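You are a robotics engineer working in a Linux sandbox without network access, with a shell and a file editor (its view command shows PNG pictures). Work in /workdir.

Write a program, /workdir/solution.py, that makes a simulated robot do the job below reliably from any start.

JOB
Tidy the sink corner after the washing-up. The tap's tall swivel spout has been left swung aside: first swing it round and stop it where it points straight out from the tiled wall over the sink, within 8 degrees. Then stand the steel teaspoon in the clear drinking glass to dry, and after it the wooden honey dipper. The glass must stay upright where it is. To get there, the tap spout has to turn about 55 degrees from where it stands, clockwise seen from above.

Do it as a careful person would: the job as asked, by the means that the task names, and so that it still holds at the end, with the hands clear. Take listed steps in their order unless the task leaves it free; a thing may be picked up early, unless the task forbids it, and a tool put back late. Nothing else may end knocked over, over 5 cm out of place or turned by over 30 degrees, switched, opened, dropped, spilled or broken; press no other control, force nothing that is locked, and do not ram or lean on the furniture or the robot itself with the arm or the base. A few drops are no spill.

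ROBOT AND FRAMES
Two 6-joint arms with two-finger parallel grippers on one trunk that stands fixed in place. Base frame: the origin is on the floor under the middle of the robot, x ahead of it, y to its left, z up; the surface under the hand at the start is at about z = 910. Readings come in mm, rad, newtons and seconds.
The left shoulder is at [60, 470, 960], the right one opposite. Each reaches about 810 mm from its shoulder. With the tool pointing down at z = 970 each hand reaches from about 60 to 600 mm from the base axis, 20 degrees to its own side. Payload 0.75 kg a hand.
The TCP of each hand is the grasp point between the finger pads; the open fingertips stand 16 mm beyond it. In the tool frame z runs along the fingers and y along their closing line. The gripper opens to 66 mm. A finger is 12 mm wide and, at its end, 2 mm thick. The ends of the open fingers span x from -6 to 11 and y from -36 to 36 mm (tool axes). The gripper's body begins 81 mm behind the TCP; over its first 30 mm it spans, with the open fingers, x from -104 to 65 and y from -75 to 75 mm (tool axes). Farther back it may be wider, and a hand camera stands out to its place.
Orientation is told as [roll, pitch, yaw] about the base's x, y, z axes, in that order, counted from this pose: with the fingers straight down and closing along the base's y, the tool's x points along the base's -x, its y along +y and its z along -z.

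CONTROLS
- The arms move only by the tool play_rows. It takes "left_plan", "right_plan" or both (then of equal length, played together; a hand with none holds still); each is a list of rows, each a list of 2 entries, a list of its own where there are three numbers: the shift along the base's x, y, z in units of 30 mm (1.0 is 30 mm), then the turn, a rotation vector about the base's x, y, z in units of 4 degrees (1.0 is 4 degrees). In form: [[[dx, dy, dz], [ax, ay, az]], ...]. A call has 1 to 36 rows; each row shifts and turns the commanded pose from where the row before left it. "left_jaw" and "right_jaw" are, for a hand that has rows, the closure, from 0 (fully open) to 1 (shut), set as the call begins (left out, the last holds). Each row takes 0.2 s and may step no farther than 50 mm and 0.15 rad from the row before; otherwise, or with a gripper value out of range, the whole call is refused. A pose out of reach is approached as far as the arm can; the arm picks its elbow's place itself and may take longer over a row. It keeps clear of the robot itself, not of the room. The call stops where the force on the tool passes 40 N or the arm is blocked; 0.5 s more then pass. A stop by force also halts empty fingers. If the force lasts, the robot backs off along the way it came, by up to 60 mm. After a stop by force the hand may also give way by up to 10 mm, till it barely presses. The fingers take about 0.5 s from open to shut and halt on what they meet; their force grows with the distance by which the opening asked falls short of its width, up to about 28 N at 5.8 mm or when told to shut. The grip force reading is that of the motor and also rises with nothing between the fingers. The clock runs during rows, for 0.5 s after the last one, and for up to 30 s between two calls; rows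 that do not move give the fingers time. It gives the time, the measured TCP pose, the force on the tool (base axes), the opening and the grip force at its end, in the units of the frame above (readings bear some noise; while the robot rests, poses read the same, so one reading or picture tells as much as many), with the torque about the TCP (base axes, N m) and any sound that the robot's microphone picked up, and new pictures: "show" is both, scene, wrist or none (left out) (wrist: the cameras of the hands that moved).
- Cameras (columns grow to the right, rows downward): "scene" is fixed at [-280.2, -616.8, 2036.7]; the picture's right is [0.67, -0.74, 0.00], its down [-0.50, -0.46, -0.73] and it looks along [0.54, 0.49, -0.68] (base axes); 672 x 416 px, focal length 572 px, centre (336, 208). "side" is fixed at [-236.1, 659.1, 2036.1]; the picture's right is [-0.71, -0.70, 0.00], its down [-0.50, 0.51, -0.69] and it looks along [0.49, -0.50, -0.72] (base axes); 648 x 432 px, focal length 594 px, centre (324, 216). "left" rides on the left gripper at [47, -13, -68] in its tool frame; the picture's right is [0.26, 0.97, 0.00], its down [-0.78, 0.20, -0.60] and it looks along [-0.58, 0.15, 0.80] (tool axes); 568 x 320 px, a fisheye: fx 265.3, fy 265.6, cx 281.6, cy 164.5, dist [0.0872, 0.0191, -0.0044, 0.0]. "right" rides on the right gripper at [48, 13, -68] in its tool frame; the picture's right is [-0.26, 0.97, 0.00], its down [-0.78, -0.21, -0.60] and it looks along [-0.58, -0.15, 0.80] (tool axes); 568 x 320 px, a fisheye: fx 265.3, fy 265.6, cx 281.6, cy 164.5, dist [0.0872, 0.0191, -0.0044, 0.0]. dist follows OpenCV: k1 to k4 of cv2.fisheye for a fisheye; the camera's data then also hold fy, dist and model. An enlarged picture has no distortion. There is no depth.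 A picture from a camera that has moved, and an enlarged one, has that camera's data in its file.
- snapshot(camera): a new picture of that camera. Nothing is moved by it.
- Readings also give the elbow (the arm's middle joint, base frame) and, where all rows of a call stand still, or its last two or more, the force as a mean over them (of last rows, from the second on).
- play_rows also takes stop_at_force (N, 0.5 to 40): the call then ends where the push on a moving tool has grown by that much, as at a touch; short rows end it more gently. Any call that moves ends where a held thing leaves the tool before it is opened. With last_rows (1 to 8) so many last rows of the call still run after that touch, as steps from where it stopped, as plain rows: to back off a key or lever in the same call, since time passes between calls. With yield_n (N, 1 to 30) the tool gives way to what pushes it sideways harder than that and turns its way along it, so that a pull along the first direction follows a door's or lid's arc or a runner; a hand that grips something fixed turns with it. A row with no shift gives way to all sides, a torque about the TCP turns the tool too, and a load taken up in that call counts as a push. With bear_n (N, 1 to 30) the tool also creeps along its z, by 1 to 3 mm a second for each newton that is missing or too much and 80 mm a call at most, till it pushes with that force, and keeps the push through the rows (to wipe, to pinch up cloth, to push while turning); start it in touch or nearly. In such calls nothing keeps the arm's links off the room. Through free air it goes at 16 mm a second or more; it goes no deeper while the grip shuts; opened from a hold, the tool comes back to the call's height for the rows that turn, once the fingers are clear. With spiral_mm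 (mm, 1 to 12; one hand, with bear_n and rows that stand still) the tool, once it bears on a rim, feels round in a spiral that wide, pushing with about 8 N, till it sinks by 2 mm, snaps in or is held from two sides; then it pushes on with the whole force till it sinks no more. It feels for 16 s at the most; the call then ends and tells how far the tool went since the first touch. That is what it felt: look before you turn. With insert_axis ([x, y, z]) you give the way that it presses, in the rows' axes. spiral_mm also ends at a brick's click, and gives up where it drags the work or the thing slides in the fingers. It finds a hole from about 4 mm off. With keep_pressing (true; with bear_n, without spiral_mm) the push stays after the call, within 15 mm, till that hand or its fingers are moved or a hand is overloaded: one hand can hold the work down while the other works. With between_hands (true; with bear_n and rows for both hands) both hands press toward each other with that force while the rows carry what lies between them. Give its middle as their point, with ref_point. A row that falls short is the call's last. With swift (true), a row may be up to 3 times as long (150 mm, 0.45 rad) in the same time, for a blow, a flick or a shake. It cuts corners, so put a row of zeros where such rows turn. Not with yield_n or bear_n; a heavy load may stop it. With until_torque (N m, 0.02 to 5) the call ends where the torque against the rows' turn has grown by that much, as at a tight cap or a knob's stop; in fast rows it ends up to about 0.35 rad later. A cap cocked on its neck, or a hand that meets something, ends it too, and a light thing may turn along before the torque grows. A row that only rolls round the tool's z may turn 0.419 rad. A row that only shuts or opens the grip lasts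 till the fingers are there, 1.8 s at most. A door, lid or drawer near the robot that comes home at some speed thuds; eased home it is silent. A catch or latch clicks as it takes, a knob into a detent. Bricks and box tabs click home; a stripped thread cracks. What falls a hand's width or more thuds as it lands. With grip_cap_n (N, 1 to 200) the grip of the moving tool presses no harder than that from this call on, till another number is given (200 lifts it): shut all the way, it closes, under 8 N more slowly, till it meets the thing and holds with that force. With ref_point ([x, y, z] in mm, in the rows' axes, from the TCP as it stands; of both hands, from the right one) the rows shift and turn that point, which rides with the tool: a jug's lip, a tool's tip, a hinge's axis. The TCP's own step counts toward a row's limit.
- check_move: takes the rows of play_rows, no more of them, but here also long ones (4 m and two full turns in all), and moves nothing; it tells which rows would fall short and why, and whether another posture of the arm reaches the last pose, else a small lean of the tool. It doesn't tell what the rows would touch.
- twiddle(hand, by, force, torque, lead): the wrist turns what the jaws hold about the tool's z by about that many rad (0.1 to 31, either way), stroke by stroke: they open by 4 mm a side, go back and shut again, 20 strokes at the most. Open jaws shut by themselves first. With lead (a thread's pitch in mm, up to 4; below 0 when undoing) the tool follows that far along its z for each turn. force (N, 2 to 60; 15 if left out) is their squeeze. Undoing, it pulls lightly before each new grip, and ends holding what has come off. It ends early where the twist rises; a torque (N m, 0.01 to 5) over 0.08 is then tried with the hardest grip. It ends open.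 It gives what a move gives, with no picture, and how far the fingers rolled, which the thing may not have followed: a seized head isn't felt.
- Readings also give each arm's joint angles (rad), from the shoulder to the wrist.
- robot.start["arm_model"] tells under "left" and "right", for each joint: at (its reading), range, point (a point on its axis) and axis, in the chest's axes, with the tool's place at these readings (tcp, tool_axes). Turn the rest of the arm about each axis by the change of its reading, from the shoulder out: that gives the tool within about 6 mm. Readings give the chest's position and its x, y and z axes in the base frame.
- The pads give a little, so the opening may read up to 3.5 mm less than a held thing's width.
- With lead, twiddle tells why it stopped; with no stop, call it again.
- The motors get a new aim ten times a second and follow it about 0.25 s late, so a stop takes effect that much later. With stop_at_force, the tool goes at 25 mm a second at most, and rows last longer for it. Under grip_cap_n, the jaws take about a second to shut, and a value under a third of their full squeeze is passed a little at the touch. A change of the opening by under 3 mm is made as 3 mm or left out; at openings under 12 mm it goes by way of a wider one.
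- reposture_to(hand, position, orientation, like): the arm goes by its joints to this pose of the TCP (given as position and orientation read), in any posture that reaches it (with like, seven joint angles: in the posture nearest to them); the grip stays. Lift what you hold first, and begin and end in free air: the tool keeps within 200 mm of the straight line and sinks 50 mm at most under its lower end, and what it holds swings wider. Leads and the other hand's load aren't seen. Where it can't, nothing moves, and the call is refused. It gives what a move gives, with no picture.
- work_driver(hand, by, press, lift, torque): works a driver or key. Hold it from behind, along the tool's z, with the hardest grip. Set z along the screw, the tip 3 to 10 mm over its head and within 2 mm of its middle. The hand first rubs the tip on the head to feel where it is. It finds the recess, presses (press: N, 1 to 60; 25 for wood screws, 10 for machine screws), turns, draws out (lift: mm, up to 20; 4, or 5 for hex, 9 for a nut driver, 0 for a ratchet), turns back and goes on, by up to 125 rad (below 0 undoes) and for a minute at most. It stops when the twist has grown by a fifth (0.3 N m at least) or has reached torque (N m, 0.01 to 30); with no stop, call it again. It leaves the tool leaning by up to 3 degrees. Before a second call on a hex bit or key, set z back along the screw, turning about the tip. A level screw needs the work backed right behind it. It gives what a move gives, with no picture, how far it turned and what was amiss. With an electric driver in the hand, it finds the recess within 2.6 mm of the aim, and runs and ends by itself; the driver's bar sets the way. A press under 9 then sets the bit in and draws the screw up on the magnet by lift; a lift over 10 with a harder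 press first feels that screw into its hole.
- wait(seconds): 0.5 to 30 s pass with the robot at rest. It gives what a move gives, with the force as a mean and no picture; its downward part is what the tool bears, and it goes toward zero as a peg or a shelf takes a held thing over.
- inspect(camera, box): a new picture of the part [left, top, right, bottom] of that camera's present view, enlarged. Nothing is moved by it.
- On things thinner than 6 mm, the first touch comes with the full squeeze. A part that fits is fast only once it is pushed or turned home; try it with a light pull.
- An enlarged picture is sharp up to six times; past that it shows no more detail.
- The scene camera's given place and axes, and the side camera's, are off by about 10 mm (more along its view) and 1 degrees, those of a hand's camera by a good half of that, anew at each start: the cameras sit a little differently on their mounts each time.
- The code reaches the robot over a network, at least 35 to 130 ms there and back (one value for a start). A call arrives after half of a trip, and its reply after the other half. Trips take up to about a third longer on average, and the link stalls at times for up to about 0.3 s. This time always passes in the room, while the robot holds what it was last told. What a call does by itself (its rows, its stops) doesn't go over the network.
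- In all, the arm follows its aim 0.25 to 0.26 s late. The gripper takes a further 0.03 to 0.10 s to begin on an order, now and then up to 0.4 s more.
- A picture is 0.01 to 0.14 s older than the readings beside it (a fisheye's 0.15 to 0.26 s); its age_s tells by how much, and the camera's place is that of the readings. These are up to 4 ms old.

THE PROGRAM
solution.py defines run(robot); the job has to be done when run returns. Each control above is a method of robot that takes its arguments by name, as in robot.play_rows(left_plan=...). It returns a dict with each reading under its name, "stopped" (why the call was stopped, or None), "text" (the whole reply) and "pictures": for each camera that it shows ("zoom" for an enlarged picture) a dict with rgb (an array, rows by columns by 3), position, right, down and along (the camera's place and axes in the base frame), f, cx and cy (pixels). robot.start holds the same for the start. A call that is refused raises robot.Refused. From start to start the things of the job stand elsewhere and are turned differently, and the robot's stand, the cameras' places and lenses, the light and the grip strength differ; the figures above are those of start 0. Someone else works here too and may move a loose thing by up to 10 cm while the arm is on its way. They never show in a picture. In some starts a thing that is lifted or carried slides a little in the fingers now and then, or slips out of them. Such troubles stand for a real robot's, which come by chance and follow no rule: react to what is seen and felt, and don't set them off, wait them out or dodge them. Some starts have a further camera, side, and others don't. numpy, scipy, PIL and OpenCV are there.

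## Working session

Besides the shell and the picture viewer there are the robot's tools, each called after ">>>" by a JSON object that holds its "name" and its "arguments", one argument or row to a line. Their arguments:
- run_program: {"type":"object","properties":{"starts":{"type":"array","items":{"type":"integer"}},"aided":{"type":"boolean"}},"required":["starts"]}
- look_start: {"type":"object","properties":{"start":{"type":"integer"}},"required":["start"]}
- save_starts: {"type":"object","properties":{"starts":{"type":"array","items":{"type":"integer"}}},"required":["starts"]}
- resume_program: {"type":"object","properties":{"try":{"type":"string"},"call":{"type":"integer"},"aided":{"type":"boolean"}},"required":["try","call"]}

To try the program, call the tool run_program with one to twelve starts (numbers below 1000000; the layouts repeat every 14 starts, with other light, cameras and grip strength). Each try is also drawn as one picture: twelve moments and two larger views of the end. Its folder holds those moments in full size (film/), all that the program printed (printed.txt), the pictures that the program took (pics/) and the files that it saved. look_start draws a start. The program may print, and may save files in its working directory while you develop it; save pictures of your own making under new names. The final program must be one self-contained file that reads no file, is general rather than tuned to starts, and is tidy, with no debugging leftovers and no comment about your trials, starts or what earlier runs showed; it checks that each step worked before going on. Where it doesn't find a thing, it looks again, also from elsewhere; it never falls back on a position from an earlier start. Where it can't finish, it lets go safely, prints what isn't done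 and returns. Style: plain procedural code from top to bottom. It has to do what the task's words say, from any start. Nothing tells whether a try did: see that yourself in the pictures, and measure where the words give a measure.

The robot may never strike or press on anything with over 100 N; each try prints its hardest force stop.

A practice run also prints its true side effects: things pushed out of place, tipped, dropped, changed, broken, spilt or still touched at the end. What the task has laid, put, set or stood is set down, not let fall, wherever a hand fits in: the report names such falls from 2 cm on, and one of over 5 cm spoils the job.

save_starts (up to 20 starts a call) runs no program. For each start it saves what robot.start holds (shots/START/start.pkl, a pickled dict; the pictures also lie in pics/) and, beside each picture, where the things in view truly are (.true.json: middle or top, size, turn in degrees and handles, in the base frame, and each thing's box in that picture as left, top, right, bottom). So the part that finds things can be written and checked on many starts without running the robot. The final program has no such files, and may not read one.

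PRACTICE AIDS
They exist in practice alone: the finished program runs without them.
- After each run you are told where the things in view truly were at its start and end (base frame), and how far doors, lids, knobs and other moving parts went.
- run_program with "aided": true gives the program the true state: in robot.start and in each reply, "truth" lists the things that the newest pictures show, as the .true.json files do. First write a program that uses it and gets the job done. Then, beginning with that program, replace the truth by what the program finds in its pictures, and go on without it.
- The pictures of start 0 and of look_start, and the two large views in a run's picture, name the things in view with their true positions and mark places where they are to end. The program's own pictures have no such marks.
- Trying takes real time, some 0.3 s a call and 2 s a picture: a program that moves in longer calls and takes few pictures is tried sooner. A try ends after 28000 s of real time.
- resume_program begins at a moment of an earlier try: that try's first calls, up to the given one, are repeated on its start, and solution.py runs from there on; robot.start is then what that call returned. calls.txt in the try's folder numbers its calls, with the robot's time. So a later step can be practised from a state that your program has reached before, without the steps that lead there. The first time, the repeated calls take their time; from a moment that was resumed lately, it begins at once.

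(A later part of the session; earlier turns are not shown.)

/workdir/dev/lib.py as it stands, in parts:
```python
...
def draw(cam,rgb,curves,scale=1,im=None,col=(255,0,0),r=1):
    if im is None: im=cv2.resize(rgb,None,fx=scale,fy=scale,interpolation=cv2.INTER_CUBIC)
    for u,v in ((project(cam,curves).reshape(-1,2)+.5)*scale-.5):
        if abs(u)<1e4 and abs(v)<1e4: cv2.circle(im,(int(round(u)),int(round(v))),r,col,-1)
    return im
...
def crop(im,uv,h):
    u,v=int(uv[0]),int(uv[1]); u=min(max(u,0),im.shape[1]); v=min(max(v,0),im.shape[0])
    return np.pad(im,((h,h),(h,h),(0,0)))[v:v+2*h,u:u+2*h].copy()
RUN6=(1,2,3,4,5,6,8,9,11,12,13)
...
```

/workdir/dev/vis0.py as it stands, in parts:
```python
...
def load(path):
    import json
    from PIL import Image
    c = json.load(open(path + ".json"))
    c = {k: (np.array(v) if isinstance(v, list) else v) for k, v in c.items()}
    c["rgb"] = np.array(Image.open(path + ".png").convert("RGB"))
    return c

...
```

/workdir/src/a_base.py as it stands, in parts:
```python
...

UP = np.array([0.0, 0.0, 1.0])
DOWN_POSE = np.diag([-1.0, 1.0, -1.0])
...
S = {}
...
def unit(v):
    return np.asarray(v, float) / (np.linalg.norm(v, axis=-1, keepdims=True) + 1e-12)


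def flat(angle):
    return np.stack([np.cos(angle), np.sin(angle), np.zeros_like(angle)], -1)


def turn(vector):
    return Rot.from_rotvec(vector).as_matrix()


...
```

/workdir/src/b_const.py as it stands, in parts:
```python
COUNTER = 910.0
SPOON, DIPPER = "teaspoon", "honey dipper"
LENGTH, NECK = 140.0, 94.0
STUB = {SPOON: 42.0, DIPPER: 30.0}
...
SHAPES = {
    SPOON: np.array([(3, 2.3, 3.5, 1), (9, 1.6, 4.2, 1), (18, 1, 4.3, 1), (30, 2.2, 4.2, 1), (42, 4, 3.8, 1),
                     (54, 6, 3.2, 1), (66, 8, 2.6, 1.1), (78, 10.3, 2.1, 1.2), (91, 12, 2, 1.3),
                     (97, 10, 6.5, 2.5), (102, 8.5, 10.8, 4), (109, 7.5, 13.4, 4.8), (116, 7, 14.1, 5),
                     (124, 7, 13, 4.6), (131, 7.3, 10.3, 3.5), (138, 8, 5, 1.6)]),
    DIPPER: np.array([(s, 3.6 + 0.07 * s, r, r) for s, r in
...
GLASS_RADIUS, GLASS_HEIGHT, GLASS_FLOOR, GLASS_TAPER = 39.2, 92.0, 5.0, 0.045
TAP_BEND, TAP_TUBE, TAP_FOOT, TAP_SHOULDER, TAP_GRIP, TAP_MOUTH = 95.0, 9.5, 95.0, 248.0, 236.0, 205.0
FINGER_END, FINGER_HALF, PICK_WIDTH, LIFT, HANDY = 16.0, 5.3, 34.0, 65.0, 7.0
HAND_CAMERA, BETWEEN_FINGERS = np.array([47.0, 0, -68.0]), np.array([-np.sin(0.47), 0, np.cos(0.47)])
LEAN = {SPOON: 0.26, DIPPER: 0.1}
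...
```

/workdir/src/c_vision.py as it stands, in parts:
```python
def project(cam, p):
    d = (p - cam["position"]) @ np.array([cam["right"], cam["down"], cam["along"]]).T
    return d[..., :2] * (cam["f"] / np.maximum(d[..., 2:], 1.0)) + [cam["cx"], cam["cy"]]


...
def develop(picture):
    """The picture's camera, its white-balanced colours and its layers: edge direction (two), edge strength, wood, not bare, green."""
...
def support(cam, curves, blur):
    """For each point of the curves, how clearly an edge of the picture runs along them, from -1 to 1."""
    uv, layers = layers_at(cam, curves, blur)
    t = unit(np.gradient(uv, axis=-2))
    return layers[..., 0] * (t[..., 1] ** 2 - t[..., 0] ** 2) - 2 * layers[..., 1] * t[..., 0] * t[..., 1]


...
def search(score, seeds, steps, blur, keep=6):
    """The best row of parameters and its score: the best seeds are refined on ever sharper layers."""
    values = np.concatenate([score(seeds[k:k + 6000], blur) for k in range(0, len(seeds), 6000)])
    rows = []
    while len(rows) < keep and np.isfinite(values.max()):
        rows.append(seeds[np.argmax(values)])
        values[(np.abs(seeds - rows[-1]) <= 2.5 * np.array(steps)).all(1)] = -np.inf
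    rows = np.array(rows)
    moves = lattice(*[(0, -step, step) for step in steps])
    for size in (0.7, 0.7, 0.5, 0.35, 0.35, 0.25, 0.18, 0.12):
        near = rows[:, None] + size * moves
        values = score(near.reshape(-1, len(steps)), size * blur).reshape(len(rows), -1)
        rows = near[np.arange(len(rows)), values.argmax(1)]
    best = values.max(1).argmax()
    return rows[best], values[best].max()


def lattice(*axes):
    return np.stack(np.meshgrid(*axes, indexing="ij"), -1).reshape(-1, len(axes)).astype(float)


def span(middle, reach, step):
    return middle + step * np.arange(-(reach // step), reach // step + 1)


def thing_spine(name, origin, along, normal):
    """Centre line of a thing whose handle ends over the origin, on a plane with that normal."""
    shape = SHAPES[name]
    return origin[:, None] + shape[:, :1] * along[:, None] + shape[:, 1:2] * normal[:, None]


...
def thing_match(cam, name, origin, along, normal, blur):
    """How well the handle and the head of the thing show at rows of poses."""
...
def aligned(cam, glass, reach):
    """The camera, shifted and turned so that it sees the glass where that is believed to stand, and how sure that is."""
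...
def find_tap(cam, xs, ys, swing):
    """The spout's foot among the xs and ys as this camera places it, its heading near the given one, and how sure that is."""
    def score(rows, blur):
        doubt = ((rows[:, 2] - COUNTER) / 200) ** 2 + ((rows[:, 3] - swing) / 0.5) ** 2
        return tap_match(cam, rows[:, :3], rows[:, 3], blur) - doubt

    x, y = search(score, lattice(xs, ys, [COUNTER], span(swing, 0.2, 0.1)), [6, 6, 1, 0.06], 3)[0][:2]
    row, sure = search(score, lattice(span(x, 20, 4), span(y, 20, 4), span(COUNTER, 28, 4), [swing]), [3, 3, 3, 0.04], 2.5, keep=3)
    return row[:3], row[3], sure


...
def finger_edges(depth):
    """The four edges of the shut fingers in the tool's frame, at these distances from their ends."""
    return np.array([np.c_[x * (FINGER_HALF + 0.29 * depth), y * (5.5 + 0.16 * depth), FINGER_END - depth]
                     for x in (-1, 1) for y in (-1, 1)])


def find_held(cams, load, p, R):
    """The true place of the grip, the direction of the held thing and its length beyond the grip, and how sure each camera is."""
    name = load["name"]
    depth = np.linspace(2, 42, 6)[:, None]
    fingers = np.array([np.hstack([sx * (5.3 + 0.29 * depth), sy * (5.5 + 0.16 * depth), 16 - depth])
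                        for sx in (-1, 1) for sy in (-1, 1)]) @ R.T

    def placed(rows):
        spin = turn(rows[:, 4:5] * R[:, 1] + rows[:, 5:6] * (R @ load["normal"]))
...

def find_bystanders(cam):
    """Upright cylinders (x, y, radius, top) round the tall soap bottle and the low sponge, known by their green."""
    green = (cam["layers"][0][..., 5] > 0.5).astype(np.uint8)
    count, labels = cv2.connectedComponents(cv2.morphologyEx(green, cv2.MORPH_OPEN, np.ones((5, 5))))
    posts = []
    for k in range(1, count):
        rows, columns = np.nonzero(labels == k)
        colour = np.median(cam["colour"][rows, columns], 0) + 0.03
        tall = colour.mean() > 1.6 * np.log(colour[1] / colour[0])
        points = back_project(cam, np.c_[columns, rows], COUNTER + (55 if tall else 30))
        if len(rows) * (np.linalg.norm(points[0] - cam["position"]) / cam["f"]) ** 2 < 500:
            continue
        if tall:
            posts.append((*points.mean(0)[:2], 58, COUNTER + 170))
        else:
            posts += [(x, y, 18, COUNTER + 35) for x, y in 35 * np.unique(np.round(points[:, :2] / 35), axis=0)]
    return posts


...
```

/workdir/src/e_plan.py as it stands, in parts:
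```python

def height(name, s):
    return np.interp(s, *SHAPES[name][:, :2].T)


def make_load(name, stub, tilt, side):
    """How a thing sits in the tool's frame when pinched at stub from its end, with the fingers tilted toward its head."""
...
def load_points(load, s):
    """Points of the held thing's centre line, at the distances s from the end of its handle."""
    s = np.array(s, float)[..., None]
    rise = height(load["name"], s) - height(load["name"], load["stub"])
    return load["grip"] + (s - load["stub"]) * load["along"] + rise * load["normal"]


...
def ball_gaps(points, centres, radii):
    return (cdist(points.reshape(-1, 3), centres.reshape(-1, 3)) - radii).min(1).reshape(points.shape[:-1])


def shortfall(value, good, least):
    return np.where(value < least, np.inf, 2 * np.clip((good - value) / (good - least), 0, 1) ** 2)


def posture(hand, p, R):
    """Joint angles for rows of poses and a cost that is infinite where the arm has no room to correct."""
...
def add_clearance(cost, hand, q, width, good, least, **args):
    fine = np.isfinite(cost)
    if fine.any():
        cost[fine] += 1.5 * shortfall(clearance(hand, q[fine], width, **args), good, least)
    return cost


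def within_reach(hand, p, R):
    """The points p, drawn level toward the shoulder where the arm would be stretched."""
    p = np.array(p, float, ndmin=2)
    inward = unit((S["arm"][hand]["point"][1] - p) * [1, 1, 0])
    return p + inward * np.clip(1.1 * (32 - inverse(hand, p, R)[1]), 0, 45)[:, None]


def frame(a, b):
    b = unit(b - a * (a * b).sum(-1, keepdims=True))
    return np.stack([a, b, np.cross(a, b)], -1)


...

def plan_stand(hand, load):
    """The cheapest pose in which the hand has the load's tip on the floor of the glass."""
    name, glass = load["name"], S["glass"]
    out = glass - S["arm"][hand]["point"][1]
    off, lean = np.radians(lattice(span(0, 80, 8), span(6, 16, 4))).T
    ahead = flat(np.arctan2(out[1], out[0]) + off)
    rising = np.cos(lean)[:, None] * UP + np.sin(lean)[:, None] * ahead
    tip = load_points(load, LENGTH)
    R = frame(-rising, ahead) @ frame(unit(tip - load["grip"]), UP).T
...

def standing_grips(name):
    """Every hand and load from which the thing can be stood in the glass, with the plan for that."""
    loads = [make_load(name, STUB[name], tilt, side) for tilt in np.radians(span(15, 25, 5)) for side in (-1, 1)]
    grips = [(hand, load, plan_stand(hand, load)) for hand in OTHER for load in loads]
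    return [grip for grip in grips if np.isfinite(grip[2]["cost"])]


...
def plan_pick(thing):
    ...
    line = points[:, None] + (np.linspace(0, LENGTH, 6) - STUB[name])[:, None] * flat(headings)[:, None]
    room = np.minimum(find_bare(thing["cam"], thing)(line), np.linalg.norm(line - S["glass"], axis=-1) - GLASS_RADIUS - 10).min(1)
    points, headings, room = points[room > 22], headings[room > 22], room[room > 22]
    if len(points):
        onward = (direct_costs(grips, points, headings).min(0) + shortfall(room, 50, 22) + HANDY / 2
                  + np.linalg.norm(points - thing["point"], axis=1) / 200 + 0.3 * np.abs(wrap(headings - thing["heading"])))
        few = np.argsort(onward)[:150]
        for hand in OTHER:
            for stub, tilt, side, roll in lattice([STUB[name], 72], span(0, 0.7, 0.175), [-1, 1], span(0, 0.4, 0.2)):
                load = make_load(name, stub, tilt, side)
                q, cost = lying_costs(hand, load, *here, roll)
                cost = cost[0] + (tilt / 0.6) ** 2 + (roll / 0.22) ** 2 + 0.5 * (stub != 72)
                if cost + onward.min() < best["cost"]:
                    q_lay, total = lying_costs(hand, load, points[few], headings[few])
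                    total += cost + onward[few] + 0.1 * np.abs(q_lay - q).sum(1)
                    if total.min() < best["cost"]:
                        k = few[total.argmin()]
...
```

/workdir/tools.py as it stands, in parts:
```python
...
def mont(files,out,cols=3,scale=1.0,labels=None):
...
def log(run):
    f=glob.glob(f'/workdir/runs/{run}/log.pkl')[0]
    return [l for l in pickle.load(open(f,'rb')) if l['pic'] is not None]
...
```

```bash
cd /workdir && python - <<'EOF'
p='/workdir/src/e_plan.py'; s=open(p).read()
old=s[s.index("def plan_stand("):s.index("def standing_grips(")]
new='''def placing(load, R):
    """For rows of tool axes: the TCP with the load down in the glass, the room round the load, and the height left under it."""
    glass, tip = S["glass"], load_points(load, LENGTH)
    marks = np.array([(LENGTH - 22, SHAPES[load["name"]][:, 2].max()), (75, 4), (50, 4)])
    spots = lattice(span(0, 18, 2), span(0, 18, 2), [0])
    from_above = (spots[:, None, None] + (load_points(load, marks[:, 0]) - tip) @ R.transpose(0, 2, 1)) * LEVEL
    room = GLASS_RADIUS - 8 - np.linalg.norm(from_above, axis=-1)
    if S["stood"] is not None:
        room = np.minimum(room, 6 + ball_gaps(from_above, S["stood"] * LEVEL, SHAPES[SPOON][:, 2]))
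    room = (room - marks[:, 1]).min(2)
    low = spots[room.argmax(0)] + (GLASS_FLOOR + 3) * UP - R @ tip
    edges = low[:, None] + finger_edges(np.linspace(0, 75, 11)).reshape(-1, 3) @ R.transpose(0, 2, 1)
    over_glass = np.hypot(edges[..., 0], edges[..., 1]) < GLASS_RADIUS + 8
    short = np.maximum(GLASS_HEIGHT + 7 - np.where(over_glass, edges[..., 2], np.inf).min(1), 0)
    return glass + low + short[:, None] * UP, room.max(0), short


def plan_stand(hand, load, near=None):
    """The cheapest pose in which the hand has the load down in the glass, if need be near the given joint angles."""
    out = S["glass"] - S["arm"][hand]["point"][1]
    off, lean = np.radians(lattice(span(0, 80, 8), span(6, 16, 4))).T
    ahead = flat(np.arctan2(out[1], out[0]) + off)
    hanging = -np.cos(lean)[:, None] * UP - np.sin(lean)[:, None] * ahead
    R = frame(hanging, ahead) @ frame(unit(load_points(load, LENGTH) - load["grip"]), np.eye(3)[2]).T
    low, room, short = placing(load, R)
    q, cost = posture(hand, low, R)
    q_over, cost_over = posture(hand, low + OVER * UP, R)
    cost = np.maximum(cost, cost_over) + np.where(np.abs(q_over - q).max(1) < 1.2, 0, np.inf)
    cost += ((lean - LEAN[load["name"]]) / 0.3) ** 2 + 0.3 * off ** 2 + shortfall(-short, 0, -12) + shortfall(room, 6, -8)
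    if near is not None:
        cost += np.abs(q_over - near).sum(1)
    cost = add_clearance(cost, hand, q, PICK_WIDTH, 24, 8, near=("glass", "stood"), skip=("arm", load["name"]))
    k = np.argmin(cost)
    return {"cost": cost[k], "R": R[k], "low": low[k], "hanging": hanging[k], "q": q[k], "q_over": q_over[k]}


'''
s=s.replace(old,new).replace("* [1, 1, 0])","* LEVEL)")
s=s.replace('lattice([STUB[name], 72], span(0, 0.7, 0.175), [-1, 1], span(0, 0.4, 0.2))','lattice([STUB[name], 72, 86], span(0, 0.9, 0.175), [-1, 1], span(0, 0.6, 0.2))')
open(p,'w').write(s)
p='/workdir/src/a_base.py'; s=open(p).read()
s=s.replace("UP = np.array([0.0, 0.0, 1.0])","UP, LEVEL = np.array([0.0, 0.0, 1.0]), np.array([1.0, 1.0, 0.0])")
open(p,'w').write(s)
p='/workdir/src/b_const.py'; s=open(p).read()
s=s.replace("LIFT, HANDY = 16.0, 5.3, 34.0, 65.0, 7.0","LIFT, OVER, HANDY = 16.0, 5.3, 34.0, 65.0, 135.0, 7.0")
s=s.replace("FINGER_END, FINGER_HALF, P","TAP_TURN, TAP_TO_WALL = np.radians(55), 52.0\nWORKTOP = ([190, -430, COUNTER], [830, 230, COUNTER + 90])\nFINGER_END, FINGER_HALF, P")
open(p,'w').write(s)
p='/workdir/src/c_vision.py'; s=open(p).read()
old=s[s.index("def find_held("):s.index("def find_bystanders(")]
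new='''def find_held(cams, load, p, R, reach):
    """How far the tool truly is from p, the load as it truly sits in it, and how sure each camera is."""
    name = load["name"]
    fingers = finger_edges(np.linspace(2, 42, 6)) @ R.T

    def placed(rows):
        spin = turn(rows[:, 4:5] * [0, 1, 0] + rows[:, 5:6] * load["normal"])
        return spin @ load["along"], rows[:, 6:] * (spin @ load["normal"])

    def matches(rows, blur):
        along, normal = placed(rows)
        origin = p + rows[:, :3] + (load["grip"] - rows[:, 3:4] * along - height(name, rows[:, 3:4]) * normal) @ R.T
        values = []
        for cam in cams:
            handle, head = thing_match(cam, name, origin, along @ R.T, normal @ R.T, blur)
            edges = support(cam, (p + rows[:, :3])[:, None, None] + fingers, blur).mean(2).reshape(-1, 2, 2).max(2).mean(1)
            values.append(0.3 * handle + 0.45 * head + 0.25 * edges)
        return np.array(values)

    def score(rows, blur):
        leeway = [5 * reach + 20, 5 * reach + 20, 3 * reach + 20, 90, 1.5, 0.6, 12]
        return matches(rows, blur).sum(0) - (((rows - [0, 0, 0, load["stub"], 0, 0, 1]) / leeway) ** 2).sum(1)

    step = 6 if reach > 20 else 3
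    sides = [1, -1] if name == SPOON else [1]
    seeds = lattice(span(0, reach, step), span(0, reach, step), span(0, 0.7 * reach, step), [load["stub"]], span(0, 0.37, 0.12), [0], sides)
    row = search(score, seeds, [step, step, step, step, 0.08, 0.04, 0], 0.6 * step, keep=4)[0]
    along, normal = placed(row[None])
    return row[:3], dict(load, along=along[0], normal=normal[0], stub=row[3]), matches(row[None], 0.5)[:, 0]


def find_stood(cams, name, glass):
    """The centre line of the thing as it stands head down in the glass, from the foot of that, and how sure each camera is."""
    def placed(rows):
        tip = np.c_[rows[:, :2], np.full(len(rows), GLASS_FLOOR + 2)]
        along = unit(tip - GLASS_HEIGHT * UP - rows[:, 3:4] * flat(rows[:, 2]))
        normal = (turn(rows[:, 4:] * along) @ unit(np.cross(along, flat(rows[:, 2] + np.pi / 2)))[..., None])[..., 0]
        return glass + tip - LENGTH * along - height(name, LENGTH) * normal, along, normal

    def matches(rows, blur):
        return np.array([np.mean(thing_match(cam, name, *placed(rows), blur), 0) for cam in cams])

    def score(rows, blur):
        outside = np.maximum(np.hypot(rows[:, 0], rows[:, 1]) - 33, 0) + np.maximum(rows[:, 3] - 37, 0)
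        return matches(rows, blur).sum(0) - outside / 20

    seeds = lattice(span(0, 30, 6), span(0, 30, 6), span(0, np.pi, 0.15), [22, 33], [0, np.pi / 2, np.pi, -np.pi / 2])
    row = search(score, seeds, [6, 6, 0.15, 4, 0.5], 3, keep=4)[0][None]
    return thing_spine(name, *placed(row))[0] - glass, matches(row, 0.5)[:, 0]


'''
s=s.replace(old,new)
s=s.replace("moves = lattice(*[(0, -step, step) for step in steps])","moves = lattice(*[(0, -step, step) if step else [0] for step in steps])")
s=s.replace("[6, 6, 1, 0.06]","[6, 6, 0, 0.06]")
s=s.replace('''def thing_spine(''','''def height(name, s):
    return np.interp(s, *SHAPES[name][:, :2].T)


def thing_spine(''')
open(p,'w').write(s)
p='/workdir/src/e_plan.py'; s=open(p).read()
s=s.replace('''def height(name, s):
    return np.interp(s, *SHAPES[name][:, :2].T)


''','')
open(p,'w').write(s)
EOF
cat > dev/t_stood.py <<'EOF'
exec(open('/workdir/dev/lib.py').read())
ims=[];lab=[]
for s in RUN6:
    L=tools.log(f'006_start{s}')
    E=[l for l in L if l['tag']=='eye_after_z']; Sc=[l for l in L if l['tag']=='scene_after']; B=[l for l in L if l['tag']=='eye_before']
    for k,(e,sc) in enumerate(zip(E,Sc)):
        g=e['glass']; A=[aligned(develop(l['pic']),g,60) for l in (e,sc)]; cams=[a[0] for a in A]; T=sc['T']
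        out=f"{s} {k} al {[round(a[2],2) for a in A]}"; im=[l['pic']['rgb'].copy() for l in (e,sc)]
        for n in (SPOON,DIPPER):
            t0=time.time(); sp,sure=find_stood(cams,n,g); d=sp[0]-sp[-1]; tc=np.array(T[n]['centre'])-T['tumbler']['centre']
            inside=np.hypot(*tc[:2])<40
            out+=f" | {n[:3]} {'IN ' if inside else 'out'} {sure} hd {np.degrees(np.arctan2(d[1],d[0])):.0f} true {T[n]['yaw']} lean {np.degrees(np.arccos(unit(d)[2])):.0f}"
            if inside:
                for c,i in zip(cams,im): draw(c,None,sp+g,im=i,r=2,col=(255,0,0) if n==SPOON else (0,0,255))
        print(out,round(time.time()-t0,1))
        for c,i in zip(cams,im): ims.append(crop(i,project(c,g+60*UP),170)); lab.append(s)
    l=B[0]; a=aligned(develop(l['pic']),l['glass'],60); print('     empty',round(a[2],2),[find_stood([a[0]],n,l['glass'])[1] for n in (SPOON,DIPPER)])
tools.mont(ims,'pics/m.png',6,0.7,lab)
EOF
python dev/t_stood.py
```

```text
1 0 al [np.float64(0.74), np.float64(0.85)] | tea IN  [0.61 0.46] hd -24 true 161.0 lean 39 | hon out [0.23 0.16] hd -27 true -158.0 lean 37 1.2
1 1 al [np.float64(0.73), np.float64(0.54)] | tea IN  [0.61 0.42] hd -16 true 149.0 lean 34 | hon IN  [0.72 0.78] hd 11 true 174.0 lean 30 0.9
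     empty 0.77 [array([0.49]), array([0.19])]
     empty 0.8 [array([0.37]), array([0.2])]
3 0 al [np.float64(0.74), np.float64(0.81)] | tea IN  [0.53 0.58] hd 33 true -152.0 lean 38 | hon out [0.12 0.2 ] hd 26 true -53.0 lean 37 1.0
3 1 al [np.float64(0.72), np.float64(0.77)] | tea IN  [0.6  0.52] hd 25 true -161.0 lean 38 | hon IN  [0.69 0.57] hd 51 true -136.0 lean 30 1.0
     empty 0.81 [array([0.29]), array([0.16])]
4 0 al [np.float64(0.78), np.float64(0.39)] | tea IN  [0.64 0.38] hd 73 true -117.0 lean 37 | hon out [0.12 0.25] hd 89 true -22.0 lean 34 1.0
4 1 al [np.float64(0.69), np.float64(0.28)] | tea IN  [0.51 0.17] hd 60 true -115.0 lean 36 | hon IN  [0.87 0.03] hd -87 true 75.0 lean 21 1.0
     empty 0.85 [array([0.47]), array([0.17])]
5 0 al [np.float64(0.79), np.float64(0.83)] | tea IN  [0.36 0.59] hd 103 true -121.0 lean 38 | hon out [0.17 0.12] hd 50 true 176.0 lean 42 0.7
5 1 al [np.float64(0.74), np.float64(0.82)] | tea IN  [0.51 0.24] hd 68 true -116.0 lean 35 | hon IN  [0.57 0.65] hd 82 true -96.0 lean 34 0.7
     empty 0.84 [array([0.41]), array([0.18])]
6 0 al [np.float64(0.78), np.float64(0.9)] | tea out [0.35 0.28] hd -88 true -122.0 lean 12 | hon out [0.05 0.15] hd 76 true 6.0 lean 21 0.9
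6 1 al [np.float64(0.74), np.float64(0.88)] | tea out [0.23 0.48] hd 131 true -122.0 lean 37 | hon IN  [0.38 0.62] hd 113 true -37.0 lean 34 1.0
     empty 0.78 [array([0.42]), array([0.15])]
     empty 0.83 [array([0.35]), array([0.15])]
     empty 0.83 [array([0.28]), array([0.12])]
11 0 al [np.float64(0.74), np.float64(0.8)] | tea IN  [0.47 0.63] hd 39 true -140.0 lean 38 | hon out [0.1  0.22] hd 76 true -134.0 lean 32 0.9
     empty 0.81 [array([0.26]), array([0.13])]
     empty 0.79 [array([0.25]), array([0.13])]
13 0 al [np.float64(0.6), np.float64(0.81)] | tea IN  [0.56 0.5 ] hd -10 true 171.0 lean 38 | hon out [0.21 0.14] hd -62 true 108.0 lean 38 1.0
13 1 al [np.float64(0.61), np.float64(0.75)] | tea IN  [0.31 0.49] hd 42 true 171.0 lean 18 | hon IN  [0.71 0.61] hd 40 true -138.0 lean 37 1.0
     empty 0.71 [array([0.27]), array([0.11])]
```

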